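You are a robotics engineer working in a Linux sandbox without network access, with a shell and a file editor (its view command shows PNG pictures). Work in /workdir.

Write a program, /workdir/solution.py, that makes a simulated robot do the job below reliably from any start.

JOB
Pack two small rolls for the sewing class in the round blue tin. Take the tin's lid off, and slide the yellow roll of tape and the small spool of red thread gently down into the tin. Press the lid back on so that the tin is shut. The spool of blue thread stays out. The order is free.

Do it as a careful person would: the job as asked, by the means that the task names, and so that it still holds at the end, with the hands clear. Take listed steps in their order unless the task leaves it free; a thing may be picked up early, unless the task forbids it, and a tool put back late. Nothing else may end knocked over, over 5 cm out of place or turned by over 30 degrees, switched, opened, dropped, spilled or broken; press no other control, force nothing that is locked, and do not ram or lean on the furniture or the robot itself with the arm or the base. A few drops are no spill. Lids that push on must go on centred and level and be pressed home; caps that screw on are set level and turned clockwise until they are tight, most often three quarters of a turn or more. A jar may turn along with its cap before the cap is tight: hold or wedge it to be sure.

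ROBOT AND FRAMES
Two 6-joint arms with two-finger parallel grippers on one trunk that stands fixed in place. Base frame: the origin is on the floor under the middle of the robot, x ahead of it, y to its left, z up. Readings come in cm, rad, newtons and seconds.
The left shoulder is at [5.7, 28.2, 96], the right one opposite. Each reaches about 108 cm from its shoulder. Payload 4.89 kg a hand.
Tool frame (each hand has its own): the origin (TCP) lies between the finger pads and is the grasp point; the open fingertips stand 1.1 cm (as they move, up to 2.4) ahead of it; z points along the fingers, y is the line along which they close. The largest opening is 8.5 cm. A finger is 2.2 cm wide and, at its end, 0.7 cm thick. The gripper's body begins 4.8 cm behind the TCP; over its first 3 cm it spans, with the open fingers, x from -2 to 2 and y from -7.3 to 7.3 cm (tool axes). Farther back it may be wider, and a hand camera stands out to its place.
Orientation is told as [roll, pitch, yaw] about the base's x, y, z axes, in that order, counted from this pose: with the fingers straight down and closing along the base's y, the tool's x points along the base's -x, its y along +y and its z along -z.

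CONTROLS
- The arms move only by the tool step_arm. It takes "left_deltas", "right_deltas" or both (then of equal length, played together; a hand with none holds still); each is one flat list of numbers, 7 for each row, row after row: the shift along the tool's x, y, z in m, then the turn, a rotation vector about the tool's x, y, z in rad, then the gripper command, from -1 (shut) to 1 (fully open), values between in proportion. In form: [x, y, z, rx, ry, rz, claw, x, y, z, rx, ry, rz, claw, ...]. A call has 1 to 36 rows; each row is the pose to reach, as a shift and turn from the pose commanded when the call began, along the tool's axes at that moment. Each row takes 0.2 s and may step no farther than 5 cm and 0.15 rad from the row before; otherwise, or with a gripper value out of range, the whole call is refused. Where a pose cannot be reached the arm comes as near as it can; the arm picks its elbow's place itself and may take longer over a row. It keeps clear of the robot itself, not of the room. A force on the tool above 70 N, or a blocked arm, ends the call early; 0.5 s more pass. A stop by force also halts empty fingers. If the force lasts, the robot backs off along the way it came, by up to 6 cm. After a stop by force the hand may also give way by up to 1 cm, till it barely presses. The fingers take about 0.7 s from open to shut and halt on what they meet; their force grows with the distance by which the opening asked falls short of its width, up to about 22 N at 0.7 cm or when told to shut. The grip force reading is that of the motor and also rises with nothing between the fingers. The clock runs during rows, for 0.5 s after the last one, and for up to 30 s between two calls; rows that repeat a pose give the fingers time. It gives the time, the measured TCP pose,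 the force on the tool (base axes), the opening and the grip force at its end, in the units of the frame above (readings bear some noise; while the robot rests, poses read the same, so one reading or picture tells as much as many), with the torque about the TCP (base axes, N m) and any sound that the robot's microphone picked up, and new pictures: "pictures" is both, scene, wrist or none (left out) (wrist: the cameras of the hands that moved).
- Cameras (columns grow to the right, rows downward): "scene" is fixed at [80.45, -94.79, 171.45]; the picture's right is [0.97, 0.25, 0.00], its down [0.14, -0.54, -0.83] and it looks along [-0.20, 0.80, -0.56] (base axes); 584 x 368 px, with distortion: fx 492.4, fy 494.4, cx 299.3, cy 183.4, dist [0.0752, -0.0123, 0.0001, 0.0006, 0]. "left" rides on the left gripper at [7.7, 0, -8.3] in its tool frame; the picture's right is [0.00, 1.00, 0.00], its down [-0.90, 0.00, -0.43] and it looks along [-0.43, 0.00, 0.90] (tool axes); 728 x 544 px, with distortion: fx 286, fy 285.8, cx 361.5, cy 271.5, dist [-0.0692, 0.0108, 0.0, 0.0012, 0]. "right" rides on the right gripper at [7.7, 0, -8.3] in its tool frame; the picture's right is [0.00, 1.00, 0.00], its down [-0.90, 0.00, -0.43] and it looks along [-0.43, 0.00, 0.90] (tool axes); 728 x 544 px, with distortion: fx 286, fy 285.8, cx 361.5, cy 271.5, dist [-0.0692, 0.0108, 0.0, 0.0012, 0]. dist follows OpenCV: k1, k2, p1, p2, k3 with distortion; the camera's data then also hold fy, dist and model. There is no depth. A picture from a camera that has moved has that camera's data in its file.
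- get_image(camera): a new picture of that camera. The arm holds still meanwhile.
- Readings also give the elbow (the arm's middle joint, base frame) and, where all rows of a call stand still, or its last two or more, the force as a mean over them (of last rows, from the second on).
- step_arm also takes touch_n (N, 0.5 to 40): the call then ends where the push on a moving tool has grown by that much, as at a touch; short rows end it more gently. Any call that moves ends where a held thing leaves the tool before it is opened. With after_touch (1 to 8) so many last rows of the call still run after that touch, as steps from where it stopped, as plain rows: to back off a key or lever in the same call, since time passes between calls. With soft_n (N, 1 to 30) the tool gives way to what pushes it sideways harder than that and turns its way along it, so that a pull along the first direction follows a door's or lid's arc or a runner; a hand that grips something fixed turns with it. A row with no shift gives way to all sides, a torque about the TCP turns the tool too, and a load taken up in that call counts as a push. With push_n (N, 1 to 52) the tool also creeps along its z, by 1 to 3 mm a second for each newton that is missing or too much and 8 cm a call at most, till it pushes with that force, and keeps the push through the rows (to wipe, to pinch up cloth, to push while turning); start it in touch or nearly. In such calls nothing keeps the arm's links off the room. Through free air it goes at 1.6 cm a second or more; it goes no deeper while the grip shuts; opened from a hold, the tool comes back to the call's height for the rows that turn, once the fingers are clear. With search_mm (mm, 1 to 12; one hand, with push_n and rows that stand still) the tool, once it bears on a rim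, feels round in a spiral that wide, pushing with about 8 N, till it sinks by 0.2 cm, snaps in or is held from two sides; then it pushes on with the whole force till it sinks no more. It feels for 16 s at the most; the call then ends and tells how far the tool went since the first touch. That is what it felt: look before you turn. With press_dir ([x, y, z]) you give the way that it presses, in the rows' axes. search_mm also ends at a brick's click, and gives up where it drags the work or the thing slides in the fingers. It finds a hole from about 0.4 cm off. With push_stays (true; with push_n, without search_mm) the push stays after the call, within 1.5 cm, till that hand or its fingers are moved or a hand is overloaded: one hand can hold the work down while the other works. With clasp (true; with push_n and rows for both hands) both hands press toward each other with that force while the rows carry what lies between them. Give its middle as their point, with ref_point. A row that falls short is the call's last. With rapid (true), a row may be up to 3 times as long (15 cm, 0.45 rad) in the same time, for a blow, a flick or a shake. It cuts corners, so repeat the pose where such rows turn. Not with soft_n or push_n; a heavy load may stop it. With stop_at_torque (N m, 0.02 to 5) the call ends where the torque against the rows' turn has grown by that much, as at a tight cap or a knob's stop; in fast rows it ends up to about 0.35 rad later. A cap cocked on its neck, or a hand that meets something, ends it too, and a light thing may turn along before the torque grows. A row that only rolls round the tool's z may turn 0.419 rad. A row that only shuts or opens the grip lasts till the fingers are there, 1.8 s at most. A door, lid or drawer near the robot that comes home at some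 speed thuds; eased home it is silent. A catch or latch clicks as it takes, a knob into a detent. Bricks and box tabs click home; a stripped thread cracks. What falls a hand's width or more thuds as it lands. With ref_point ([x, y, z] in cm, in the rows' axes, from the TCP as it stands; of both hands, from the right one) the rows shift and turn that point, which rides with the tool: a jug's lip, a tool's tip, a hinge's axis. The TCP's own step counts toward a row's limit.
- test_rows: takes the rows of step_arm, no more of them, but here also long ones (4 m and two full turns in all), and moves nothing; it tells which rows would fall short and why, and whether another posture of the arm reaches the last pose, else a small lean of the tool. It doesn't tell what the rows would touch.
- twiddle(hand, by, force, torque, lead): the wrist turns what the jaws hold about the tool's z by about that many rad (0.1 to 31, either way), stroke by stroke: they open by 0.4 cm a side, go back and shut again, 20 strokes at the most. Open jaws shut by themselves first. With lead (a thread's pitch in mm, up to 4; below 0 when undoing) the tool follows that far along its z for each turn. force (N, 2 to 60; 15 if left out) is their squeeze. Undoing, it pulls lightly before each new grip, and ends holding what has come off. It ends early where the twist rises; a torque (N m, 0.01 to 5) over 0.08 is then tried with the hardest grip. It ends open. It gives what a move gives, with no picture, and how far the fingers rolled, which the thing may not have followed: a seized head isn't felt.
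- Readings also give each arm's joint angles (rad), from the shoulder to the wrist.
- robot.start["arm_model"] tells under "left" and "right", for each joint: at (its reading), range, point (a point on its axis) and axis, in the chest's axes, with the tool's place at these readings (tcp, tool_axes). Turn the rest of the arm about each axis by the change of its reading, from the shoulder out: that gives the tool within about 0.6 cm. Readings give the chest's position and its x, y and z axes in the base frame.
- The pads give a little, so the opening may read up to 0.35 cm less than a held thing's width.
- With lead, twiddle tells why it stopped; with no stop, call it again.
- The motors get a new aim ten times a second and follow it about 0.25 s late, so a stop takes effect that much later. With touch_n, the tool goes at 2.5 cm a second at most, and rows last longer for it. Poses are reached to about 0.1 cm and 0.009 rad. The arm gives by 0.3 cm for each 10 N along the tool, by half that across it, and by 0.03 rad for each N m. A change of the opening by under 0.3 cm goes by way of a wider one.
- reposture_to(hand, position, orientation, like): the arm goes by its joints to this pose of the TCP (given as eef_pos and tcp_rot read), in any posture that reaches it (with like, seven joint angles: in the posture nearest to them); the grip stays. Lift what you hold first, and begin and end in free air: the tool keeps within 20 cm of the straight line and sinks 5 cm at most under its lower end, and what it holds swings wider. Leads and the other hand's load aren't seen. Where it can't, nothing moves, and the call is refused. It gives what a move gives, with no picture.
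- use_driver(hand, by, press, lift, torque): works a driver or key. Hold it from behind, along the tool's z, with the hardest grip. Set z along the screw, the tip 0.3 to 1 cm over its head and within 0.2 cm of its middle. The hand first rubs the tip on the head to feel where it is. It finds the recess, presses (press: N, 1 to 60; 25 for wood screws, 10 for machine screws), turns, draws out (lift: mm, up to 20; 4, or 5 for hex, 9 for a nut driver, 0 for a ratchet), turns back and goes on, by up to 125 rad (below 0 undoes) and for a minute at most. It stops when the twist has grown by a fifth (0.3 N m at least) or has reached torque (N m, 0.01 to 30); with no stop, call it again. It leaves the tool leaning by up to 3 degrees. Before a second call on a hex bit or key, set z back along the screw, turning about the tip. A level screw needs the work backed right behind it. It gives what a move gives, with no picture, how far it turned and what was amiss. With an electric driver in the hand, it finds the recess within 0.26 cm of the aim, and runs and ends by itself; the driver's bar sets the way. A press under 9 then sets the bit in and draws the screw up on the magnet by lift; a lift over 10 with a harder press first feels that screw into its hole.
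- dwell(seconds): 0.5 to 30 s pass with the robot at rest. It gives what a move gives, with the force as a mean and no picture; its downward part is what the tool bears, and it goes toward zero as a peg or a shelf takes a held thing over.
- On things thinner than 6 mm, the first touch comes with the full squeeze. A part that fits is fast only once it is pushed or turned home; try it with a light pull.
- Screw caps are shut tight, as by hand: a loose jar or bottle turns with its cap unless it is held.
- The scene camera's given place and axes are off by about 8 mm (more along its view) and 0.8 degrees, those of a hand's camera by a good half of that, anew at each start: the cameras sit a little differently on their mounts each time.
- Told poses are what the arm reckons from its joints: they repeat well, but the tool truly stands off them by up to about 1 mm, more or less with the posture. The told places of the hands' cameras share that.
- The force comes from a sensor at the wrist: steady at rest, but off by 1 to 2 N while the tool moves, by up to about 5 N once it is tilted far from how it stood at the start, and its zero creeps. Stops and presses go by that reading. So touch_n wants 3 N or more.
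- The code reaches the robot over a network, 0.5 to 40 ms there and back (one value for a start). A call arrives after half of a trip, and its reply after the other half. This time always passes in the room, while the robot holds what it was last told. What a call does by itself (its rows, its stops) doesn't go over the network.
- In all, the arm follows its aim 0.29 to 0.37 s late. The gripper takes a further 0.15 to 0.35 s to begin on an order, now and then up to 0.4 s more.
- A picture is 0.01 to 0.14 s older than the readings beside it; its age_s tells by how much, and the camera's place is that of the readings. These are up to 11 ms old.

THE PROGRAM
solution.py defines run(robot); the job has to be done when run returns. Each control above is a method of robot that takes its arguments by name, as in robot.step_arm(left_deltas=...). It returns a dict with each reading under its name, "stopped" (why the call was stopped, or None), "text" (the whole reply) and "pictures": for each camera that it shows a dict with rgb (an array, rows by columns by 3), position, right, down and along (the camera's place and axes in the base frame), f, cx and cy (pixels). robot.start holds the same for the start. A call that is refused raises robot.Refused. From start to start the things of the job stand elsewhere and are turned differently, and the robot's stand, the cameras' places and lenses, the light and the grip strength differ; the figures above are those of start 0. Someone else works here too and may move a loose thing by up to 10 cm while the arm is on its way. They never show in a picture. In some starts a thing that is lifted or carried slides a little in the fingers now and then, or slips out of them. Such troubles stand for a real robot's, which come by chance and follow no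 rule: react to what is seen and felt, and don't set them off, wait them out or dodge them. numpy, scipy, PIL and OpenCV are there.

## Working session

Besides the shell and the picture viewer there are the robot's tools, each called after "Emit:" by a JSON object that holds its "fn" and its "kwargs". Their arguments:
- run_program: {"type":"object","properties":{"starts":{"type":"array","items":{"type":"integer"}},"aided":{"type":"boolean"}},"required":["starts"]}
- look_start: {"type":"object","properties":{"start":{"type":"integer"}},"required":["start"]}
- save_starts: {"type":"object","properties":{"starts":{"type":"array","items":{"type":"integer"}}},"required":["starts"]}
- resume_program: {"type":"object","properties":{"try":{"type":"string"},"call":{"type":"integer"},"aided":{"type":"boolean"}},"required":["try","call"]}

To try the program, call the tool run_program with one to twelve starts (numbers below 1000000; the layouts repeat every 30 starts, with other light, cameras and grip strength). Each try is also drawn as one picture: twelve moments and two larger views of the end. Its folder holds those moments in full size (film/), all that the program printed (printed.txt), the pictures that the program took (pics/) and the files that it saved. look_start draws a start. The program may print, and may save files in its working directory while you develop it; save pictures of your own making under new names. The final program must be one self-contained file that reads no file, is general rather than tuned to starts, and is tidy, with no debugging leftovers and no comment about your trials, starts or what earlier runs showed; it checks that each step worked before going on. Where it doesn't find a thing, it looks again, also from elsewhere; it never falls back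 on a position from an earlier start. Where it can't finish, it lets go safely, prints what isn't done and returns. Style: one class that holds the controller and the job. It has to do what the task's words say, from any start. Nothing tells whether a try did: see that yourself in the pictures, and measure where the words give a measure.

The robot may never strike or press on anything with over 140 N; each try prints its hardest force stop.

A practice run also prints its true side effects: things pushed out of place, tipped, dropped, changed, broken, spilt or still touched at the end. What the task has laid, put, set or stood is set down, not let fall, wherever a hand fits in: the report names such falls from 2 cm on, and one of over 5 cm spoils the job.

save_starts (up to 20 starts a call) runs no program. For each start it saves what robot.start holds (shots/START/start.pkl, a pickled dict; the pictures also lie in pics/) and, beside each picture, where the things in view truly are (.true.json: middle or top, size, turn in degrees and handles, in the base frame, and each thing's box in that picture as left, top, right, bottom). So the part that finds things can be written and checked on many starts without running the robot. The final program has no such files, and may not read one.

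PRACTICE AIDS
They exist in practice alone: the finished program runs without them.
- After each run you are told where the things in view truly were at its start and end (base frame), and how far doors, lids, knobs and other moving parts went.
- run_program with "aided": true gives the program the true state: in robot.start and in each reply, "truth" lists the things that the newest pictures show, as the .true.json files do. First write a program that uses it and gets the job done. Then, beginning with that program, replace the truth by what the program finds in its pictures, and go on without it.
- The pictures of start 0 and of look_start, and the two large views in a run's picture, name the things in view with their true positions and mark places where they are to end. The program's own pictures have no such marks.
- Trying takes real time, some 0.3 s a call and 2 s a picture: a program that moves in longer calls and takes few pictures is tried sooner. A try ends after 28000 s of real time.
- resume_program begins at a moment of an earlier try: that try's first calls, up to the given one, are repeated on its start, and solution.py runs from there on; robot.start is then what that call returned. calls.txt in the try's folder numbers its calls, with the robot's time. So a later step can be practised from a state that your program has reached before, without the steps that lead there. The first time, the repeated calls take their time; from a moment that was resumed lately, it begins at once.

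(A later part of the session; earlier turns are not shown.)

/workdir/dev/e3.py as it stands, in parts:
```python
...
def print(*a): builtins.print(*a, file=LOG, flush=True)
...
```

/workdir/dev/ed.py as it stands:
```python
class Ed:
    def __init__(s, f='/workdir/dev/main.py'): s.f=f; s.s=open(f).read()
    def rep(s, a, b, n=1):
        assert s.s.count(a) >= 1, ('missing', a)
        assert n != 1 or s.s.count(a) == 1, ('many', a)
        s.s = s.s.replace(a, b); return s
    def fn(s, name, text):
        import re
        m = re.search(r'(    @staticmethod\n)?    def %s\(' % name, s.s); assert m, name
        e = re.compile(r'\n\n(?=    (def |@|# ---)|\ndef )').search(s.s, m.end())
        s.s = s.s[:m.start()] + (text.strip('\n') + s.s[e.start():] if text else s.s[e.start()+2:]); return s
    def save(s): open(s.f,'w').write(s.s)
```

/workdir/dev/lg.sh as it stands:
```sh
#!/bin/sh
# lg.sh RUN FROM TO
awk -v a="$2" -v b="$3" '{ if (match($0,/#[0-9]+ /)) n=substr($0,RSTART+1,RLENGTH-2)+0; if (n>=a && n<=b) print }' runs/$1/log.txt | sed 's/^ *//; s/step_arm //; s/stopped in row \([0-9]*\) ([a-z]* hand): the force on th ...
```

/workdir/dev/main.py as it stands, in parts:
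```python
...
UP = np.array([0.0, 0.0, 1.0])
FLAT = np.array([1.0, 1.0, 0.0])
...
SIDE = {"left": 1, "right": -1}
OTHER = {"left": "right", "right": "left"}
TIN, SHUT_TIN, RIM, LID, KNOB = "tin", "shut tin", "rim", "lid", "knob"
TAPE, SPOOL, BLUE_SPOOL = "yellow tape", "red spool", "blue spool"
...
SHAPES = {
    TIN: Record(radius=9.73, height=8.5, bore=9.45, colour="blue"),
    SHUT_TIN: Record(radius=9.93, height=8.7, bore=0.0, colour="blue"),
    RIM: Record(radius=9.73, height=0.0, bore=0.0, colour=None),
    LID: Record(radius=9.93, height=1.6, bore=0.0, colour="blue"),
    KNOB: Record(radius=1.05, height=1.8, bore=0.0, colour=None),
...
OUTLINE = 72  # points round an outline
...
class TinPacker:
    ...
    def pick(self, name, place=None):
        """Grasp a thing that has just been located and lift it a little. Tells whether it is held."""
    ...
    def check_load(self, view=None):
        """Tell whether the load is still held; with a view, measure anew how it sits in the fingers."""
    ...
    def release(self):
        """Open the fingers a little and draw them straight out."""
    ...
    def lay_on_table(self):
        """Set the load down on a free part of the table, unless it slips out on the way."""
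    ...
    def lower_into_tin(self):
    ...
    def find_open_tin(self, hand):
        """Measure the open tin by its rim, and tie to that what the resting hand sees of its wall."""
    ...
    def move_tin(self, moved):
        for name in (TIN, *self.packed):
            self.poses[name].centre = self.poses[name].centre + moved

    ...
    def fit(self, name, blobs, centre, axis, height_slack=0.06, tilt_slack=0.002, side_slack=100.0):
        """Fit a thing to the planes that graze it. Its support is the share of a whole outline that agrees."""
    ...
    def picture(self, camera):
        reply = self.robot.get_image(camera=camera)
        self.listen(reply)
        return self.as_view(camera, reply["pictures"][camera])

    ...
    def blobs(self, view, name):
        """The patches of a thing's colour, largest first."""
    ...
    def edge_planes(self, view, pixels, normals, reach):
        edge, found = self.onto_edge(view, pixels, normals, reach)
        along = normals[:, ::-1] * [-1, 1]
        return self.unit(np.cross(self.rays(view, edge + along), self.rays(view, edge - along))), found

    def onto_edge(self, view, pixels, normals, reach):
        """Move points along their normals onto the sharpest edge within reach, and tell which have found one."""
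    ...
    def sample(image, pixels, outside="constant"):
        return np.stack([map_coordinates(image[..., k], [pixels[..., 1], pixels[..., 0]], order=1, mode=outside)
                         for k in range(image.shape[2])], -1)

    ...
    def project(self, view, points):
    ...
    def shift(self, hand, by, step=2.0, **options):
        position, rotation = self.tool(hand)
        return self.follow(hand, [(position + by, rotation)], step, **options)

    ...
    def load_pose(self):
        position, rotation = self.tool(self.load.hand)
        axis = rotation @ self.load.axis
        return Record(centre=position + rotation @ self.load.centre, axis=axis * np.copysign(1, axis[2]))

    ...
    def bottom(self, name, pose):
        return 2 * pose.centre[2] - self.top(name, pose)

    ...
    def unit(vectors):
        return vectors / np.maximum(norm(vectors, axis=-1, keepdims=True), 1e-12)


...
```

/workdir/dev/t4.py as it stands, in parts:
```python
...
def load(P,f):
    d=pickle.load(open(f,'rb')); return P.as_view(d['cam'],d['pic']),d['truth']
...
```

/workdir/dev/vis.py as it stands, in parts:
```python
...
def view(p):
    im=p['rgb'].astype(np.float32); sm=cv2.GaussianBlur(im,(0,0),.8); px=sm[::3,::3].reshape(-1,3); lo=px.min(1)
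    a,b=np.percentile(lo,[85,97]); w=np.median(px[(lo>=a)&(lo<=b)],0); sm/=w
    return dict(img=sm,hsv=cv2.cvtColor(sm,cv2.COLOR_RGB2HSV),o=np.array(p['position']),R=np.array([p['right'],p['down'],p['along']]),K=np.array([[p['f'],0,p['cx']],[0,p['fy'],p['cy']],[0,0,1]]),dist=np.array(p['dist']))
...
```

```bash
cd /workdir && grep -B14 -A12 'TRUE tin \[78.5' runs/014_start74/log.txt | head -0; dev/lg.sh 014_start74 76 129 | grep -E '^#.* [lr] [0-9]|TRUE|tin ERR|SHIFT' | cut -c1-130 | tail -62
```

```text
#76 r 5 t 114.1 [84.74, -27.68, 95.12] [-0. -0.15 0. ] F [0.0, 0.2, -1.3] w 1.68 
TRUE yellow tape [85.0, -23.2, 93.6] 0
tin ERR [ 0.04 -0. -0.27]
#79 r 16 t 118.3 [78.24, 2.6, 104.86] [-0.01 -0.15 0. ] F [-0.3, -0.1, -0.5] w 1.68 
TRUE yellow tape [78.5, 7.1, 103.3] 0
tin ERR [ 0.07 -0. -0.27]
#81 r 2 t 119.5 [78.25, 2.59, 104.39] [-0.02 -0.15 0. ] F [-0.2, -0.1, -0.3] w 1.68 
TRUE yellow tape [78.5, 7.1, 102.8] 1
#82 r 22 t 124.6 [78.29, 2.68, 93.91] [-0.02 -0.15 0. ] F [-0.1, 0.0, 0.0] w 1.68 
TRUE yellow tape [78.6, 7.1, 92.4] 1
#83 r 14 t 126.9 [78.25, 2.64, 93.17] [-0.01 -0.15 -0. ] F [0.6, 0.4, 0.7] w 1.68 TOUCH 
TRUE yellow tape [78.5, 7.1, 91.7] 0
#85 r 2 t 128.5 [78.24, 2.65, 93.17] [-0.02 -0.15 0. ] F [0.2, 0.3, 0.7] w 3.19 
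TRUE yellow tape [78.5, 7.1, 91.6] 0
#86 r 9 t 131.0 [77.72, 2.68, 102.71] [-0.02 -0.15 0. ] F [0.3, 0.1, 0.1] w 3.19 
#87 r 8 t 133.3 [78.31, 6.95, 106.44] [-0. -0.21 0.59] F [-0.2, 0.1, 0.6] w 8.53 
#89 r 15 t 137.2 [64.17, -29.22, 115.83] [ 0. -0.4 0.7] F [-0.4, 1.6, 1.5] w 8.53 
#90 l 6 t 139.1 [66.14, 32.23, 103.38] [ 0. -0.3 -0.16] F [0.8, 0.9, 0.5] w 8.53 
#92 l 4 t 140.9 [67.57, 31.89, 101.65] [-0. 0. -0.01] F [0.2, -0.3, -0.4] w 5.44 
#94 l 13 t 144.2 [67.5, 31.97, 96.21] [-0. 0. 0.] F [0.7, 0.3, -0.1] w 5.44 
#96 l 2 t 146.0 [67.5, 31.97, 96.22] [-0. 0. 0.] F [0.2, 0.3, -0.5] w 2.75 
TRUE red spool [67.6, 31.9, 92.3] 0
#97 l 5 t 147.7 [67.5, 31.98, 98.56] [-0. 0. 0.] F [0.0, 0.0, -0.7] w 2.75 
TRUE red spool [67.6, 31.9, 94.6] 0
tin ERR [ 0.07 -0. -0.27]
#100 l 14 t 151.4 [78.49, 7.11, 106.25] [-0. 0. 0.] F [0.1, -0.3, -0.3] w 2.75 
TRUE red spool [78.5, 7.1, 102.3] 0
tin ERR [ 0.03 -0.01 -0.27]
#102 l 2 t 152.9 [78.44, 7.23, 105.92] [-0. 0. 0.] F [0.7, 0.7, 0.1] w 2.75 
TRUE red spool [78.5, 7.1, 102.0] 0
#103 l 24 t 157.7 [78.41, 7.24, 96.6] [-0. 0. 0.] F [0.1, -0.2, 1.0] w 2.75 TOUCH 
TRUE red spool [78.5, 7.2, 92.7] 0
#105 l 2 t 159.3 [78.41, 7.24, 96.6] [-0. 0. 0.] F [0.0, 0.5, -0.2] w 4.24 
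#106 l 6 t 161.2 [78.41, 7.23, 102.71] [-0. 0. 0.] F [0.6, -0.2, -0.5] w 4.24 
#107 l 7 t 163.2 [77.24, 7.77, 106.58] [ 0. -0.3 -0.45] F [0.9, 1.0, -0.6] w 8.53 
#109 l 10 t 166.1 [77.29, 6.39, 103.73] [-0. -0.3 0.55] F [0.1, 1.5, 0.4] w 8.53 
#111 l 14 t 169.7 [63.8, 38.76, 116.07] [ 0.01 -0.4 -0.69] F [1.3, 0.4, 0.1] w 8.53 
tin ERR [ 0.03 -0.01 -0.27]
#113 r 14 t 173.3 [76.9, 4.11, 109.97] [ 0. -0.21 0.58] F [-0.2, 0.6, 1.0] w 8.53 
tin ERR [ 0.04 0.03 -0.27]
#116 r 19 t 178.4 [80.7, -46.12, 102.39] [-0. -0. -0.05] F [-0.1, 0.4, 0.5] w 8.53 
SHIFT-lid@117:[7. 7.]
#118 r 4 t 180.0 [84.56, -39.02, 99.65] [-0. -0.15 -0.26] F [0.2, -0.2, 0.4] w 4.72 
#120 r 4 t 181.6 [80.73, -46.07, 102.27] [ 0. -0. -0.06] F [0.6, 0.4, 0.6] w 8.53 
#122 r 4 t 183.3 [77.67, -45.63, 99.72] [-0. -0.15 -0.26] F [0.4, 0.0, 0.5] w 4.72 
#124 r 13 t 186.7 [78.46, -45.89, 94.21] [-0. -0.15 -0.26] F [0.1, -0.2, 0.6] w 4.72 
#126 r 2 t 188.8 [78.46, -45.89, 94.45] [ 0. -0.15 -0.26] F [-0.4, -0.8, 4.8] w 2.04 
#127 r 5 t 190.5 [78.48, -45.89, 96.61] [ 0.01 -0.15 -0.26] F [0.5, 0.0, -1.3] w 2.04 
TRUE lid [78.7, -46.0, 93.9] 0
tin ERR [ 0.04 0.03 -0.27]
SHIFT-tin@129:[-5. 8.]
```

```bash
cd /workdir/dev && python3 - <<'EOF'
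from ed import Ed
e=Ed()
e.rep('''            placed = self.pick(name) and self.lower_into_tin()
            if self.load:
                self.lay_on_table()
''','''            placed = self.pick(name) and self.lower_into_tin()
            if self.load:
                self.lay_on_table()
                self.find_open_tin(self.hands[name])
''')
e.rep('''        self.wall_bias = np.zeros(3)
''','''        self.wall_bias = {hand: np.zeros(3) for hand in SIDE}  # the tin by its rim, less the tin by its wall
''')
e.rep('''self.wall_bias = (self.poses[TIN].centre - wall) * FLAT''','''self.wall_bias[OTHER[hand]] = (self.poses[TIN].centre - wall) * FLAT''')
e.rep('''(wall + self.wall_bias - ''','''(wall + self.wall_bias[hand] - ''')
e.rep('''            if not self.find_rim(view):
                self.track_tin''','''            if not self.find_rim(view, within=1.5):
                self.track_tin''')
e.rep('''            if self.find_rim(view) and norm(self.poses[TIN].centre - before) < 3:''',
'''            found = self.find_rim(view, within=1.5) or self.find_rim(view, within=12)
            if found and norm(self.poses[TIN].centre - before) < 3:''')
e.fn('find_rim','''
    def find_rim(self, view, within):
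        """Find the open tin as the circle of edges near where it was."""
        ring = self.ring(UP, OUTLINE) * SHAPES[RIM].radius
        expected = self.poses[TIN].centre * FLAT + UP * (self.table + SHAPES[TIN].height)
        smooth = cv2.GaussianBlur(view.image, (0, 0), 1.5)
        slopes = np.dstack([cv2.Sobel(smooth, -1, *order, scale=0.125) for order in ((1, 0), (0, 1))])

        def outline(centres):
            pixels = self.project(view, centres[..., None, :] + ring)
            along = self.unit(np.roll(pixels, -1, -2) - np.roll(pixels, 1, -2))
            return pixels, along[..., ::-1] * [-1, 1]

        steps = np.arange(-within, within + 0.1, 0.3)
        centres = expected + np.array([[x, y, 0] for x in steps for y in steps])
        pixels, normals = outline(centres)
        slope = self.sample(slopes, pixels)
        edges = norm(slope[..., :3] * normals[..., :1] + slope[..., 3:] * normals[..., 1:], axis=-1)
        centre = centres[np.sqrt(np.minimum(edges, 0.1)).sum(1).argmax()]
        for span in (5, 3):
            planes, found = self.edge_planes(view, *outline(centre), span)
            rim = self.fit(RIM, [Record(view=view, outline=planes[found])], centre * FLAT + expected * UP, UP)
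            centre = rim.centre
        if rim.support < 0.46:
            return False
        self.move_tin((centre - expected) * FLAT)
        return True
''')
e.rep('def edge_planes(self, view, pixels, normals, reach):\n        edge, found = self.onto_edge(view, pixels, normals, reach)','def edge_planes(self, view, pixels, normals, span):\n        edge, found = self.onto_edge(view, pixels, normals, span)')
e.rep('''def onto_edge(self, view, pixels, normals, reach):
        """Move points along their normals onto the sharpest edge within reach, and tell which have found one."""''','''def onto_edge(self, view, pixels, normals, span):
        """Move points along their normals onto the sharpest edge within a span, and tell which have found one."""''')
e.rep('np.arange(-reach - 1, reach + 1.01, 0.25)','np.arange(-span - 1, span + 1.01, 0.25)')
e.rep('''        """How far rays from the eye pass outside a spool's thread, of which the white ends leave only the side in view."""''','''        """How far rays from the eye pass outside the side of a spool's thread, between its white ends."""''')
e.rep('''                blobs.append(Record(view=view, outline=outline, area=area, ray=ray, size=norm(rays - ray, axis=1).max()))''','''                size = norm(rays - ray, axis=1).max()
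                blobs.append(Record(view=view, outline=outline, area=area, ray=ray, size=size))''')
e.save()
EOF
cd /workdir; awk 'length>120{print FILENAME": "FNR": "length}' dev/main.py; python3 -m pyflakes dev/main.py 2>&1 | head; for f in $(grep -oP '    def \K\w+' dev/main.py); do c=$(grep -cE "\.$f\b" dev/main.py); [ $c = 0 ] && echo unused $f; done; dev/lg.sh 014_start72 122 140 | grep -v 'pic '| cut -c1-130 | head -30
```

```text
python3.13: No module named pyflakes
unused __init__
unused misses
unused backing
unused misses
#122 r 5 t 187.9 [71.9, -51.98, 96.5] [-0. 0. -0.26] F [0.3, -0.1, -1.7] w 2.13 
TRUE lid [72.0, -52.1, 94.0] 0
refit(lid) -> [ 71.95 -52.06 92.72] tilt 0.1 sup 0.73 rest False ERR [-0.05 0.04 -1.28] truetilt 0
pick(lid) -> True
press_lid_on()
track_tin(left) -> 0.07
tin ERR [-0.18 0.07 -0.3 ]
SHIFT-tin@124:[8. 6.]
carry(None)
carry() -> False
press_lid_on() -> False
lay_on_table()
free_place(lid) -> [ 72. -53. 89.65]
carry([ 72. -53. 89.65])
#125 r 4 t 189.6 [71.95, -52.92, 96.94] [-0. 0. -0.26] F [-0.1, 0.5, -1.1] w 2.13 
TRUE lid [72.0, -53.1, 94.4] 0
carry() -> True
refit(lid) -> [ 72.01 -52.98 93.21] tilt 0.0 sup 0.73 rest False ERR [ 0.01 0.12 -1.19] truetilt 0
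set_down(89.65)
#127 r 5 t 191.4 [71.98, -52.92, 94.95] [-0. 0. -0.26] F [-0.2, 0.0, -0.2] w 2.13 
TRUE lid [72.0, -53.1, 92.4] 0
#128 r 14 t 193.6 [71.93, -52.92, 94.21] [-0. 0. -0.26] F [-0.1, 1.3, 0.5] w 2.13 TOUCH 
TRUE lid [72.0, -53.1, 91.7] 0
refit(lid) -> [ 71.99 -52.98 90.47] tilt 0.1 sup 0.73 rest False ERR [-0.01 0.12 -1.23] truetilt 0
release()
#130 r 2 t 195.2 [71.93, -52.92, 94.21] [-0. 0. -0.26] F [-0.1, 0.2, 0.1] w 3.48 
#131 r 8 t 197.5 [71.93, -52.91, 102.68] [-0. 0. -0.26] F [-0.1, 0.0, 0.4] w 3.48 
set_down() -> True
open_tin()
locate(lid)
```

```bash
cd /workdir && cp dev/main.py solution.py && python3 -m py_compile solution.py && grep -nE 'truth|open\(|pickle|import os' solution.py
```

```text
(no output)
```

Emit:
{"fn": "run_program", "kwargs": {"starts": [90,92,94,96,97,101,103,104,106,107,108,109]}}

```text
start 90: the program ran to its end; ended at 173 s after 114 calls; force stops 0; side effects: none; picture: runs/015_start90/film.png
truly, at the start (base frame, cm): clip tin middle [73.0, 5.0, 94.2], turned -90.0 degrees; masking tape middle [80.6, -14.1, 91.2], turned 175.0 degrees; red thread spool middle [74.9, 38.3, 92.3], turned 109.0 degrees; lid middle [73.0, 5.0, 98.8], turned -90.0 degrees
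truly, at the end (base frame, cm): clip tin middle [73.0, 5.0, 94.2], turned -90.0 degrees; masking tape middle [73.1, 7.3, 91.6], turned 173.0 degrees; red thread spool middle [73.0, 7.4, 92.7], turned 109.0 degrees; blue thread spool middle [70.0, 35.0, 92.3], turned -90.0 degrees; lid middle [73.0, 5.0, 98.8], turned -90.0 degrees; plush rabbit leg middle [101.6, -38.1, 106.6], turned to 0.3 degrees (shut 0.0, open 50.0); yellow floral bunny ear middle [92.8, -12.3, 91.1], its own corners [[90.0, -6.2, 91.1], [90.2, -21.9, 91.0], [96.1, -21.7, 91.0], [95.2, -6.0, 91.1]], 100% lying open
truly, parts that move: plush rabbit leg turns from 0 (shut) to 50 (open) degrees: 0.3 at the start, 0.3 to 0.3 on the way, 0.3 at the end; plush rabbit leg turns from 0 (shut) to 50 (open) degrees: 0.3 at the start, 0.3 to 0.3 on the way, 0.3 at the end; plush rabbit leg turns from 0 (shut) to 50 (open) degrees: -0.6 at the start, -0.6 to -0.6 on the way, -0.6 at the end; plush rabbit head turns from 0 (shut) to 30 (open) degrees: -0.3 at the start, -0.3 to -0.3 on the way, -0.3 at the end; plush rabbit arm turns from 0 (shut) to 50 (open) degrees: -0.4 at the start, -0.4 to 0.5 on the way, 0.5 at the end; plush rabbit arm turns from 0 (shut) to 50 (open) degrees: 0.5 at the start, 0.5 to 0.5 on the way, 0.5 at the end; plush rabbit ear turns from 0 (shut) to 70 (open) degrees: 0.8 at the start, -0.8 to 0.8 on the way, 0.8 at the end; plush rabbit arm turns from 0 (shut) to 50 (open) degrees: -0.4 at the start, -0.4 to -0.4 on the way, -0.4 at the end
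Done: both rolls are in the tin and it is shut.

start 92: the program ran to its end; ended at 190 s after 118 calls; force stops 0; side effects: none; picture: runs/015_start92/film.png
truly, at the start (base frame, cm): clip tin middle [73.0, 0.0, 94.2], turned -90.0 degrees; masking tape middle [77.9, -23.7, 91.2], turned -134.0 degrees; red thread spool middle [72.0, 41.1, 92.3], turned -70.0 degrees; lid middle [73.0, 0.0, 98.8], turned -90.0 degrees
truly, at the end (base frame, cm): clip tin middle [73.0, 0.0, 94.2], turned -90.0 degrees; masking tape middle [73.0, 2.2, 91.6], turned -135.0 degrees; red thread spool middle [73.0, 2.2, 92.7], turned -83.0 degrees; blue thread spool middle [70.0, 30.0, 92.3], turned -90.0 degrees; lid middle [73.0, 0.0, 98.8], turned -90.0 degrees; plush rabbit leg middle [101.6, -43.1, 106.6], turned to 0.3 degrees (shut 0.0, open 50.0); yellow floral bunny ear middle [92.8, -17.3, 91.1], its own corners [[90.0, -11.2, 91.1], [90.2, -26.9, 91.0], [96.1, -26.7, 91.0], [95.2, -11.0, 91.1]], 100% lying open
truly, parts that move: plush rabbit leg turns from 0 (shut) to 50 (open) degrees: 0.3 at the start, 0.3 to 0.3 on the way, 0.3 at the end; plush rabbit leg turns from 0 (shut) to 50 (open) degrees: 0.3 at the start, 0.3 to 0.3 on the way, 0.3 at the end; plush rabbit leg turns from 0 (shut) to 50 (open) degrees: -0.6 at the start, -0.6 to -0.6 on the way, -0.6 at the end; plush rabbit head turns from 0 (shut) to 30 (open) degrees: -0.3 at the start, -0.3 to -0.3 on the way, -0.3 at the end; plush rabbit arm turns from 0 (shut) to 50 (open) degrees: -0.4 at the start, -0.4 to 0.5 on the way, 0.5 at the end; plush rabbit arm turns from 0 (shut) to 50 (open) degrees: 0.5 at the start, 0.5 to 0.5 on the way, 0.5 at the end; plush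 rabbit ear turns from 0 (shut) to 70 (open) degrees: 0.8 at the start, 0.8 to 0.8 on the way, 0.8 at the end; plush rabbit arm turns from 0 (shut) to 50 (open) degrees: -0.4 at the start, -0.4 to -0.4 on the way, -0.4 at the end
Done: both rolls are in the tin and it is shut.

start 94: the program ran to its end; ended at 179 s after 116 calls; force stops 0; side effects: none; picture: runs/015_start94/film.png
truly, at the start (base frame, cm): clip tin middle [78.0, 5.0, 94.2], turned -90.0 degrees; masking tape middle [84.9, -27.0, 91.2], turned -93.0 degrees; red thread spool middle [70.4, 18.0, 92.3], turned -20.0 degrees; lid middle [78.0, 5.0, 98.8], turned -90.0 degrees
truly, at the end (base frame, cm): clip tin middle [78.0, 5.1, 94.2], turned -90.0 degrees; masking tape middle [78.0, 7.4, 91.6], turned -95.0 degrees; red thread spool middle [77.9, 7.4, 92.7], turned -19.0 degrees; blue thread spool middle [75.0, 35.0, 92.3], turned -90.0 degrees; lid middle [78.0, 5.1, 98.8], turned -75.0 degrees; plush rabbit leg middle [106.6, -38.1, 106.6], turned to 0.3 degrees (shut 0.0, open 50.0)
truly, parts that move: plush rabbit leg turns from 0 (shut) to 50 (open) degrees: 0.3 at the start, 0.3 to 0.3 on the way, 0.3 at the end; plush rabbit leg turns from 0 (shut) to 50 (open) degrees: 0.3 at the start, 0.3 to 0.3 on the way, 0.3 at the end; plush rabbit arm turns from 0 (shut) to 50 (open) degrees: 0.5 at the start, 0.5 to 0.5 on the way, 0.5 at the end; plush rabbit ear turns from 0 (shut) to 70 (open) degrees: 0.8 at the start, 0.8 to 0.8 on the way, 0.8 at the end; plush rabbit leg turns from 0 (shut) to 50 (open) degrees: -0.6 at the start, -0.6 to -0.6 on the way, -0.6 at the end; plush rabbit head turns from 0 (shut) to 30 (open) degrees: -0.3 at the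 start, -0.3 to -0.3 on the way, -0.3 at the end; plush rabbit arm turns from 0 (shut) to 50 (open) degrees: 0.5 at the start, 0.5 to 0.5 on the way, 0.5 at the end; plush rabbit arm turns from 0 (shut) to 50 (open) degrees: -0.4 at the start, -0.4 to -0.4 on the way, -0.4 at the end
Done: both rolls are in the tin and it is shut.

start 96: the program ran to its end; ended at 179 s after 116 calls; force stops 0; side effects: none; picture: runs/015_start96/film.png
truly, at the start (base frame, cm): clip tin middle [73.0, 5.0, 94.2], turned -90.0 degrees; masking tape middle [72.9, -17.4, 91.2], turned -150.0 degrees; red thread spool middle [65.1, 20.3, 92.3], turned 67.0 degrees
truly, at the end (base frame, cm): clip tin middle [73.0, 4.9, 94.2], turned -90.0 degrees; masking tape middle [73.0, 7.2, 91.6], turned -152.0 degrees; red thread spool middle [73.1, 7.2, 92.7], turned 67.0 degrees; blue thread spool middle [70.0, 35.0, 92.3], turned -90.0 degrees; lid middle [73.0, 4.9, 98.8], turned -90.0 degrees; plush rabbit leg middle [101.6, -38.1, 106.6], turned to 0.3 degrees (shut 0.0, open 50.0); yellow floral bunny ear middle [92.8, -12.2, 91.1], its own corners [[90.0, -6.2, 91.1], [90.2, -21.8, 91.0], [96.1, -21.6, 91.0], [95.2, -6.0, 91.1]], 100% lying open
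truly, parts that move: plush rabbit leg turns from 0 (shut) to 50 (open) degrees: 0.3 at the start, 0.3 to 0.3 on the way, 0.3 at the end; plush rabbit leg turns from 0 (shut) to 50 (open) degrees: 0.3 at the start, 0.3 to 0.3 on the way, 0.3 at the end; plush rabbit leg turns from 0 (shut) to 50 (open) degrees: -0.6 at the start, -0.6 to -0.6 on the way, -0.6 at the end; plush rabbit head turns from 0 (shut) to 30 (open) degrees: -0.3 at the start, -0.3 to -0.3 on the way, -0.3 at the end; plush rabbit arm turns from 0 (shut) to 50 (open) degrees: -0.4 at the start, -0.4 to 0.5 on the way, 0.5 at the end; plush rabbit arm turns from 0 (shut) to 50 (open) degrees: 0.5 at the start, 0.5 to 0.5 on the way, 0.5 at the end; plush rabbit ear turns from 0 (shut) to 70 (open) degrees: 0.8 at the start, 0.8 to 0.8 on the way, 0.8 at the end; plush rabbit arm turns from 0 (shut) to 50 (open) degrees: -0.4 at the start, -0.4 to -0.4 on the way, -0.4 at the end
Done: both rolls are in the tin and it is shut.

start 97: the program ran to its end; ended at 177 s after 114 calls; force stops 0; side effects: none; picture: runs/015_start97/film.png
truly, at the start (base frame, cm): clip tin middle [78.0, 5.0, 94.2], turned -90.0 degrees; masking tape middle [82.4, -42.3, 91.2], turned -77.0 degrees; red thread spool middle [86.1, 19.6, 92.3], turned 86.0 degrees
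truly, at the end (base frame, cm): clip tin middle [78.0, 5.0, 94.2], turned -90.0 degrees; masking tape middle [78.6, 7.2, 91.6], turned -79.0 degrees; red thread spool middle [78.6, 7.2, 92.7], turned 86.0 degrees; blue thread spool middle [75.0, 35.0, 92.3], turned -90.0 degrees; lid middle [78.0, 5.0, 98.8], turned -90.0 degrees; plush rabbit leg middle [106.6, -38.1, 106.6], turned to 0.3 degrees (shut 0.0, open 50.0); yellow floral bunny ear middle [97.8, -12.3, 91.1], its own corners [[95.0, -6.2, 91.1], [95.2, -21.9, 91.0], [101.1, -21.7, 91.0], [100.2, -6.0, 91.1]], 100% lying open
truly, parts that move: plush rabbit leg turns from 0 (shut) to 50 (open) degrees: 0.3 at the start, 0.3 to 0.3 on the way, 0.3 at the end; plush rabbit leg turns from 0 (shut) to 50 (open) degrees: 0.3 at the start, 0.3 to 0.3 on the way, 0.3 at the end; plush rabbit leg turns from 0 (shut) to 50 (open) degrees: -0.6 at the start, -0.6 to -0.6 on the way, -0.6 at the end; plush rabbit arm turns from 0 (shut) to 50 (open) degrees: 0.5 at the start, 0.5 to 0.5 on the way, 0.5 at the end; plush rabbit head turns from 0 (shut) to 30 (open) degrees: -0.3 at the start, -0.3 to -0.3 on the way, -0.3 at the end; plush rabbit ear turns from 0 (shut) to 70 (open) degrees: 0.8 at the start, 0.8 to 0.8 on the way, 0.8 at the end; plush rabbit arm turns from 0 (shut) to 50 (open) degrees: 0.5 at the start, 0.5 to 0.5 on the way, 0.5 at the end; plush rabbit ear turns from 0 (shut) to 70 (open) degrees: 0.8 at the start, 0.8 to 0.8 on the way, 0.8 at the end
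Done: both rolls are in the tin and it is shut.

start 101: the program ran to its end; ended at 178 s after 116 calls; force stops 0; side effects: none; picture: runs/015_start101/film.png
truly, at the start (base frame, cm): clip tin middle [73.0, -5.0, 94.2], turned -90.0 degrees; masking tape middle [69.1, -37.4, 91.2], turned 29.0 degrees; red thread spool middle [61.0, 19.4, 92.3], turned -117.0 degrees; blue thread spool middle [70.0, 25.0, 92.3], turned -90.0 degrees; lid middle [73.0, -5.0, 98.8], turned -90.0 degrees
truly, at the end (base frame, cm): clip tin middle [73.0, -5.1, 94.2], turned -90.0 degrees; masking tape middle [73.4, -3.0, 91.6], turned 28.0 degrees; red thread spool middle [73.5, -2.9, 92.7], turned -117.0 degrees; blue thread spool middle [70.0, 25.0, 92.3], turned -90.0 degrees; lid middle [73.0, -5.1, 98.8], turned -90.0 degrees; plush rabbit leg middle [101.6, -48.1, 106.6], turned to 0.3 degrees (shut 0.0, open 50.0); yellow floral bunny ear middle [92.8, -22.3, 91.1], its own corners [[90.0, -16.2, 91.1], [90.2, -31.9, 91.0], [96.1, -31.7, 91.0], [95.2, -16.0, 91.1]], 100% lying open
truly, parts that move: plush rabbit leg turns from 0 (shut) to 50 (open) degrees: 0.3 at the start, 0.3 to 0.3 on the way, 0.3 at the end; plush rabbit leg turns from 0 (shut) to 50 (open) degrees: 0.3 at the start, 0.3 to 0.3 on the way, 0.3 at the end; plush rabbit arm turns from 0 (shut) to 50 (open) degrees: 0.5 at the start, -0.4 to 0.5 on the way, 0.5 at the end; plush rabbit leg turns from 0 (shut) to 50 (open) degrees: -0.6 at the start, -0.6 to -0.6 on the way, -0.6 at the end; plush rabbit head turns from 0 (shut) to 30 (open) degrees: -0.3 at the start, -0.3 to -0.3 on the way, -0.3 at the end; plush rabbit arm turns from 0 (shut) to 50 (open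) degrees: 0.5 at the start, 0.5 to 0.5 on the way, 0.5 at the end; plush rabbit arm turns from 0 (shut) to 50 (open) degrees: -0.4 at the start, -0.4 to -0.4 on the way, -0.4 at the end
Done: both rolls are in the tin and it is shut.

start 103: the program ran to its end; ended at 185 s after 118 calls; force stops 0; side effects: none; picture: runs/015_start103/film.png
truly, at the start (base frame, cm): clip tin middle [73.0, 0.0, 94.2], turned -90.0 degrees; masking tape middle [67.6, -42.7, 91.2], turned 70.0 degrees; red thread spool middle [77.6, 29.3, 92.3], turned 136.0 degrees; blue thread spool middle [70.0, 30.0, 92.3], turned -90.0 degrees; lid middle [73.0, 0.0, 98.8], turned -90.0 degrees
truly, at the end (base frame, cm): clip tin middle [73.0, 0.0, 94.2], turned -90.0 degrees; masking tape middle [73.6, 2.1, 91.6], turned 68.0 degrees; red thread spool middle [73.6, 2.3, 92.7], turned 136.0 degrees; blue thread spool middle [70.0, 30.0, 92.3], turned -90.0 degrees; lid middle [73.0, 0.0, 98.8], turned -90.0 degrees; plush rabbit leg middle [101.6, -43.1, 106.6], turned to 0.3 degrees (shut 0.0, open 50.0); yellow floral bunny ear middle [92.8, -17.3, 91.1], its own corners [[90.0, -11.2, 91.1], [90.2, -26.9, 91.0], [96.1, -26.7, 91.0], [95.2, -11.0, 91.1]], 100% lying open
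truly, parts that move: plush rabbit leg turns from 0 (shut) to 50 (open) degrees: 0.3 at the start, 0.3 to 0.3 on the way, 0.3 at the end; plush rabbit leg turns from 0 (shut) to 50 (open) degrees: 0.3 at the start, 0.3 to 0.3 on the way, 0.3 at the end; plush rabbit leg turns from 0 (shut) to 50 (open) degrees: -0.6 at the start, -0.6 to -0.6 on the way, -0.6 at the end; plush rabbit arm turns from 0 (shut) to 50 (open) degrees: 0.5 at the start, 0.5 to 0.5 on the way, 0.5 at the end; plush rabbit head turns from 0 (shut) to 30 (open) degrees: -0.3 at the start, -0.3 to -0.3 on the way, -0.3 at the end; plush rabbit ear turns from 0 (shut) to 70 (open) degrees: 0.8 at the start, 0.8 to 0.8 on the way, 0.8 at the end
Done: both rolls are in the tin and it is shut.

start 104: the program ran to its end; ended at 185 s after 116 calls; force stops 0; side effects: none; picture: runs/015_start104/film.png
truly, at the start (base frame, cm): clip tin middle [78.0, 5.0, 94.2], turned -90.0 degrees; masking tape middle [71.0, -26.8, 91.2], turned -43.0 degrees; red thread spool middle [67.6, 32.0, 92.3], turned 170.0 degrees; lid middle [78.0, 5.0, 98.8], turned -90.0 degrees; blue thread spool middle [75.0, 35.0, 92.3], turned -90.0 degrees
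truly, at the end (base frame, cm): clip tin middle [77.9, 5.0, 94.2], turned -90.0 degrees; masking tape middle [77.9, 7.3, 91.6], turned -43.0 degrees; red thread spool middle [77.8, 7.3, 92.7], turned 170.0 degrees; blue thread spool middle [75.0, 35.0, 92.3], turned -90.0 degrees; lid middle [77.9, 5.0, 98.8], turned -75.0 degrees; plush rabbit leg middle [106.6, -38.1, 106.6], turned to 0.3 degrees (shut 0.0, open 50.0); yellow floral bunny ear middle [97.8, -12.2, 91.1], its own corners [[95.0, -6.2, 91.1], [95.2, -21.8, 91.0], [101.1, -21.6, 91.0], [100.2, -6.0, 91.1]], 100% lying open
truly, parts that move: plush rabbit leg turns from 0 (shut) to 50 (open) degrees: 0.3 at the start, 0.3 to 0.3 on the way, 0.3 at the end; plush rabbit leg turns from 0 (shut) to 50 (open) degrees: 0.3 at the start, 0.3 to 0.3 on the way, 0.3 at the end; plush rabbit arm turns from 0 (shut) to 50 (open) degrees: 0.5 at the start, 0.5 to 0.5 on the way, 0.5 at the end; plush rabbit ear turns from 0 (shut) to 70 (open) degrees: 0.8 at the start, 0.8 to 0.8 on the way, 0.8 at the end; plush rabbit leg turns from 0 (shut) to 50 (open) degrees: -0.6 at the start, -0.6 to -0.6 on the way, -0.6 at the end; plush rabbit head turns from 0 (shut) to 30 (open) degrees: -0.3 at the start, -0.3 to -0.3 on the way, -0.3 at the end; plush rabbit arm turns from 0 (shut) to 50 (open) degrees: 0.5 at the start, 0.5 to 0.5 on the way, 0.5 at the end; plush rabbit arm turns from 0 (shut) to 50 (open) degrees: -0.4 at the start, -0.4 to -0.4 on the way, -0.4 at the end
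Done: both rolls are in the tin and it is shut.

start 106: the program ran to its end; ended at 181 s after 118 calls; force stops 0; side effects: none; picture: runs/015_start106/film.png
truly, at the start (base frame, cm): clip tin middle [73.0, 0.0, 94.2], turned -90.0 degrees; masking tape middle [69.5, -25.3, 91.2], turned -37.0 degrees; red thread spool middle [77.9, 40.1, 92.3], turned 99.0 degrees; blue thread spool middle [70.0, 30.0, 92.3], turned -90.0 degrees; lid middle [73.0, 0.0, 98.8], turned -90.0 degrees
truly, at the end (base frame, cm): clip tin middle [73.0, 0.0, 94.2], turned -90.0 degrees; masking tape middle [72.9, 2.2, 91.6], turned -38.0 degrees; red thread spool middle [72.9, 2.3, 92.7], turned 99.0 degrees; blue thread spool middle [70.0, 30.0, 92.3], turned -90.0 degrees; lid middle [73.0, 0.0, 98.8], turned -90.0 degrees; plush rabbit leg middle [101.6, -43.1, 106.6], turned to 0.3 degrees (shut 0.0, open 50.0); yellow floral bunny ear middle [92.8, -17.2, 91.1], its own corners [[90.0, -11.2, 91.1], [90.2, -26.8, 91.0], [96.1, -26.6, 91.0], [95.2, -11.0, 91.1]], 100% lying open
truly, parts that move: plush rabbit leg turns from 0 (shut) to 50 (open) degrees: 0.3 at the start, 0.3 to 0.3 on the way, 0.3 at the end; plush rabbit leg turns from 0 (shut) to 50 (open) degrees: 0.3 at the start, 0.3 to 0.3 on the way, 0.3 at the end; plush rabbit arm turns from 0 (shut) to 50 (open) degrees: 0.5 at the start, 0.5 to 0.5 on the way, 0.5 at the end; plush rabbit ear turns from 0 (shut) to 70 (open) degrees: 0.8 at the start, 0.8 to 0.8 on the way, 0.8 at the end; plush rabbit leg turns from 0 (shut) to 50 (open) degrees: -0.6 at the start, -0.6 to -0.6 on the way, -0.6 at the end; plush rabbit head turns from 0 (shut) to 30 (open) degrees: -0.3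 at the start, -0.3 to -0.3 on the way, -0.3 at the end; plush rabbit arm turns from 0 (shut) to 50 (open) degrees: 0.5 at the start, 0.5 to 0.5 on the way, 0.5 at the end; plush rabbit arm turns from 0 (shut) to 50 (open) degrees: -0.4 at the start, -0.4 to -0.4 on the way, -0.4 at the end
Done: both rolls are in the tin and it is shut.

start 107: the program ran to its end; ended at 197 s after 130 calls; force stops 0; side effects: none; picture: runs/015_start107/film.png
truly, at the start (base frame, cm): clip tin middle [78.0, -5.0, 94.2], turned -90.0 degrees; masking tape middle [83.4, -23.4, 91.2], turned 11.0 degrees; red thread spool middle [86.2, 24.4, 92.3], turned 42.0 degrees; lid middle [78.0, -5.0, 98.8], turned -90.0 degrees
truly, at the end (base frame, cm): clip tin middle [78.0, -5.1, 94.2], turned -90.0 degrees; masking tape middle [78.0, -2.8, 91.6], turned 8.0 degrees; red thread spool middle [78.0, -2.9, 92.7], turned 57.0 degrees; blue thread spool middle [75.0, 25.0, 92.3], turned -90.0 degrees; lid middle [78.0, -5.1, 98.8], turned -93.0 degrees; plush rabbit leg middle [106.6, -48.1, 106.6], turned to 0.3 degrees (shut 0.0, open 50.0); yellow floral bunny ear middle [97.8, -22.3, 91.1], its own corners [[95.0, -16.2, 91.1], [95.2, -31.9, 91.0], [101.1, -31.7, 91.0], [100.2, -16.0, 91.1]], 100% lying open
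truly, parts that move: plush rabbit leg turns from 0 (shut) to 50 (open) degrees: 0.3 at the start, 0.3 to 0.3 on the way, 0.3 at the end; plush rabbit leg turns from 0 (shut) to 50 (open) degrees: 0.3 at the start, 0.3 to 0.3 on the way, 0.3 at the end; plush rabbit leg turns from 0 (shut) to 50 (open) degrees: -0.6 at the start, -0.6 to -0.6 on the way, -0.6 at the end; plush rabbit head turns from 0 (shut) to 30 (open) degrees: -0.3 at the start, -0.3 to -0.3 on the way, -0.3 at the end; plush rabbit arm turns from 0 (shut) to 50 (open) degrees: -0.4 at the start, -0.4 to -0.4 on the way, -0.4 at the end
The lid slipped out of the fingers.
Done: both rolls are in the tin and it is shut.

start 108: the program ran to its end; ended at 177 s after 116 calls; force stops 0; side effects: none; picture: runs/015_start108/film.png
truly, at the start (base frame, cm): clip tin middle [78.0, -5.0, 94.2], turned -90.0 degrees; masking tape middle [71.6, -49.7, 91.2], turned -174.0 degrees; red thread spool middle [79.2, 12.5, 92.3], turned -147.0 degrees
truly, at the end (base frame, cm): clip tin middle [78.0, -5.0, 94.2], turned -90.0 degrees; masking tape middle [77.4, -7.2, 91.6], turned -172.0 degrees; red thread spool middle [77.5, -7.2, 92.7], turned -147.0 degrees; blue thread spool middle [75.0, 25.0, 92.3], turned -90.0 degrees; lid middle [78.0, -5.0, 98.8], turned -90.0 degrees; plush rabbit leg middle [106.6, -48.1, 106.6], turned to 0.3 degrees (shut 0.0, open 50.0); yellow floral bunny ear middle [97.8, -22.3, 91.1], its own corners [[95.0, -16.2, 91.1], [95.2, -31.9, 91.0], [101.1, -31.7, 91.0], [100.2, -16.0, 91.1]], 100% lying open
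truly, parts that move: plush rabbit leg turns from 0 (shut) to 50 (open) degrees: 0.3 at the start, 0.3 to 0.3 on the way, 0.3 at the end; plush rabbit leg turns from 0 (shut) to 50 (open) degrees: 0.3 at the start, 0.3 to 0.3 on the way, 0.3 at the end; plush rabbit leg turns from 0 (shut) to 50 (open) degrees: -0.6 at the start, -0.6 to -0.6 on the way, -0.6 at the end; plush rabbit arm turns from 0 (shut) to 50 (open) degrees: 0.5 at the start, 0.5 to 0.5 on the way, 0.5 at the end; plush rabbit ear turns from 0 (shut) to 70 (open) degrees: 0.8 at the start, 0.8 to 0.8 on the way, 0.8 at the end; plush rabbit head turns from 0 (shut) to 30 (open) degrees: -0.3 at the start, -0.3 to -0.3 on the way, -0.3 at the end
Done: both rolls are in the tin and it is shut.

start 109: the program ran to its end; ended at 184 s after 118 calls; force stops 0; side effects: none; picture: runs/015_start109/film.png
truly, at the start (base frame, cm): clip tin middle [73.0, -5.0, 94.2], turned -90.0 degrees; masking tape middle [71.1, -41.2, 91.2], turned 88.0 degrees; red thread spool middle [65.6, 33.2, 92.3], turned -68.0 degrees; blue thread spool middle [70.0, 25.0, 92.3], turned -90.0 degrees; lid middle [73.0, -5.0, 98.8], turned -90.0 degrees
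truly, at the end (base frame, cm): clip tin middle [73.0, -4.9, 94.2], turned -90.0 degrees; masking tape middle [73.5, -2.7, 91.6], turned 89.0 degrees; red thread spool middle [73.6, -2.8, 92.7], turned -61.0 degrees; blue thread spool middle [70.0, 25.0, 92.3], turned -90.0 degrees; lid middle [73.0, -4.9, 98.8], turned -90.0 degrees; plush rabbit leg middle [101.6, -48.1, 106.6], turned to 0.3 degrees (shut 0.0, open 50.0); yellow floral bunny ear middle [92.8, -22.3, 91.1], its own corners [[90.0, -16.2, 91.1], [90.2, -31.9, 91.0], [96.1, -31.7, 91.0], [95.2, -16.0, 91.1]], 100% lying open
truly, parts that move: plush rabbit leg turns from 0 (shut) to 50 (open) degrees: 0.3 at the start, 0.3 to 0.3 on the way, 0.3 at the end; plush rabbit leg turns from 0 (shut) to 50 (open) degrees: 0.3 at the start, 0.3 to 0.3 on the way, 0.3 at the end; plush rabbit head turns from 0 (shut) to 30 (open) degrees: -0.3 at the start, -0.3 to -0.3 on the way, -0.3 at the end; plush rabbit leg turns from 0 (shut) to 50 (open) degrees: -0.6 at the start, -0.6 to -0.6 on the way, -0.6 at the end; plush rabbit arm turns from 0 (shut) to 50 (open) degrees: 0.5 at the start, 0.5 to 0.5 on the way, 0.5 at the end; plush rabbit ear turns from 0 (shut) to 70 (open) degrees: 0.8 at the start, 0.8 to 0.8 on the way, 0.8 at the end; plush rabbit arm turns from 0 (shut) to 50 (open) degrees: 0.5 at the start, 0.5 to 0.5 on the way, 0.5 at the end; plush rabbit arm turns from 0 (shut) to 50 (open) degrees: -0.4 at the start, -0.4 to -0.4 on the way, -0.4 at the end
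Done: both rolls are in the tin and it is shut.
```

```bash
cd /workdir/dev && python3 - <<'EOF'
from ed import Ed
e=Ed()
e.fn('set_down','''
    def set_down(self, level):
        """Lower the load until it is felt and seen to rest on that level, and let go."""
        name, hand = self.load.name, self.load.hand
        tolerance = 3.8 if name == SPOOL else 0.9  # a spool may have slid down unseen
        for _ in range(4):
            height = self.bottom(name, self.load_pose()) - level
            touched = height > 1.5 and not self.shift(hand, -UP * (height - 0.8), step=0.5, touch_n=4)
            if not touched:
                touched = not self.shift(hand, -UP * (min(height, 1.5) + 0.4), step=0.15, touch_n=3.5)
            if not self.check_load(self.picture(hand)):
                return False
            height = self.bottom(name, self.load_pose()) - level
            if height < -0.9:
                break
            if touched and height < tolerance:
                self.release()
                return True
        self.shift(hand, UP * 3, step=0.6)
        self.check_load()
        return False
''')
e.save()
EOF
cd /workdir && cp dev/main.py solution.py && python3 -m py_compile solution.py && python3 - <<'EOF'
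import ast,re
s=open('/workdir/solution.py').read(); t=ast.parse(s)
names={n.id for n in ast.walk(t) if isinstance(n,ast.Name) and isinstance(n.ctx,ast.Load)}
print('unused globals/imports',[x for n in t.body for x in ([a.asname or a.name for a in n.names] if isinstance(n,(ast.Import,ast.ImportFrom)) else [m.id for m in ast.walk(n) if isinstance(m,ast.Name) and isinstance(m.ctx,ast.Store)] if isinstance(n,ast.Assign) else []) if x not in names])
for f in ast.walk(t):
    if isinstance(f,ast.FunctionDef):
        st={n.id for n in ast.walk(f) if isinstance(n,ast.Name) and isinstance(n.ctx,ast.Store)}|{a.arg for a in f.args.args}
        ld={n.id for n in ast.walk(f) if isinstance(n,ast.Name) and isinstance(n.ctx,ast.Load)}
        if st-ld-{'_'}: print(f.name,st-ld-{'_'})
print([l.strip() for l in s.splitlines() if '#' in l and '---' not in l], max(map(len,s.splitlines())))
EOF
```

```text
unused globals/imports []
lower_into_tin {'name'}
['KNOB_HEAD = 1.3  # height of its widest part over the lid', 'COLOURS = {  # hue and its spread in degrees, least saturation, levels of chroma to cut at', 'OUTLINE = 72  # points round an outline', 'MAX_STRETCH = 0.99  # of the wrist, in lengths of the arm', 'MAX_REACH = 1.25  # of the leaning hand, likewise', 'CLEARANCE = {LID: 2.7, TAPE: 3.6, SPOOL: 4.4}  # room left under a load, which may slide down in the fingers', 'HOVER = {LID: 4.2, TAPE: 11.8, SPOOL: 12.6}  # height over its place at which a load crosses the rim', 'self.table = None  # height of the table top', 'self.bare = None  # map of the bare table', 'self.hands = {}  # which hand deals with which thing', "self.load = None  # what is held, with its pose in the tool's frame", 'self.wall_bias = {hand: np.zeros(3) for hand in SIDE}  # the tin by its rim, less the tin by its wall',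 'if self.is_seated(lid, within=15):  # the shut tin may have been moved', "# The pads mirror a spool's thread, so a held spool is placed by touch alone.", 'tolerance = 3.8 if name == SPOOL else 0.9  # a spool may have slid down unseen', '# A lid that has caught on the rim is high on the side to which it has to go.', '# The tape and the hand beside it share the room in the tin.'] 120
```

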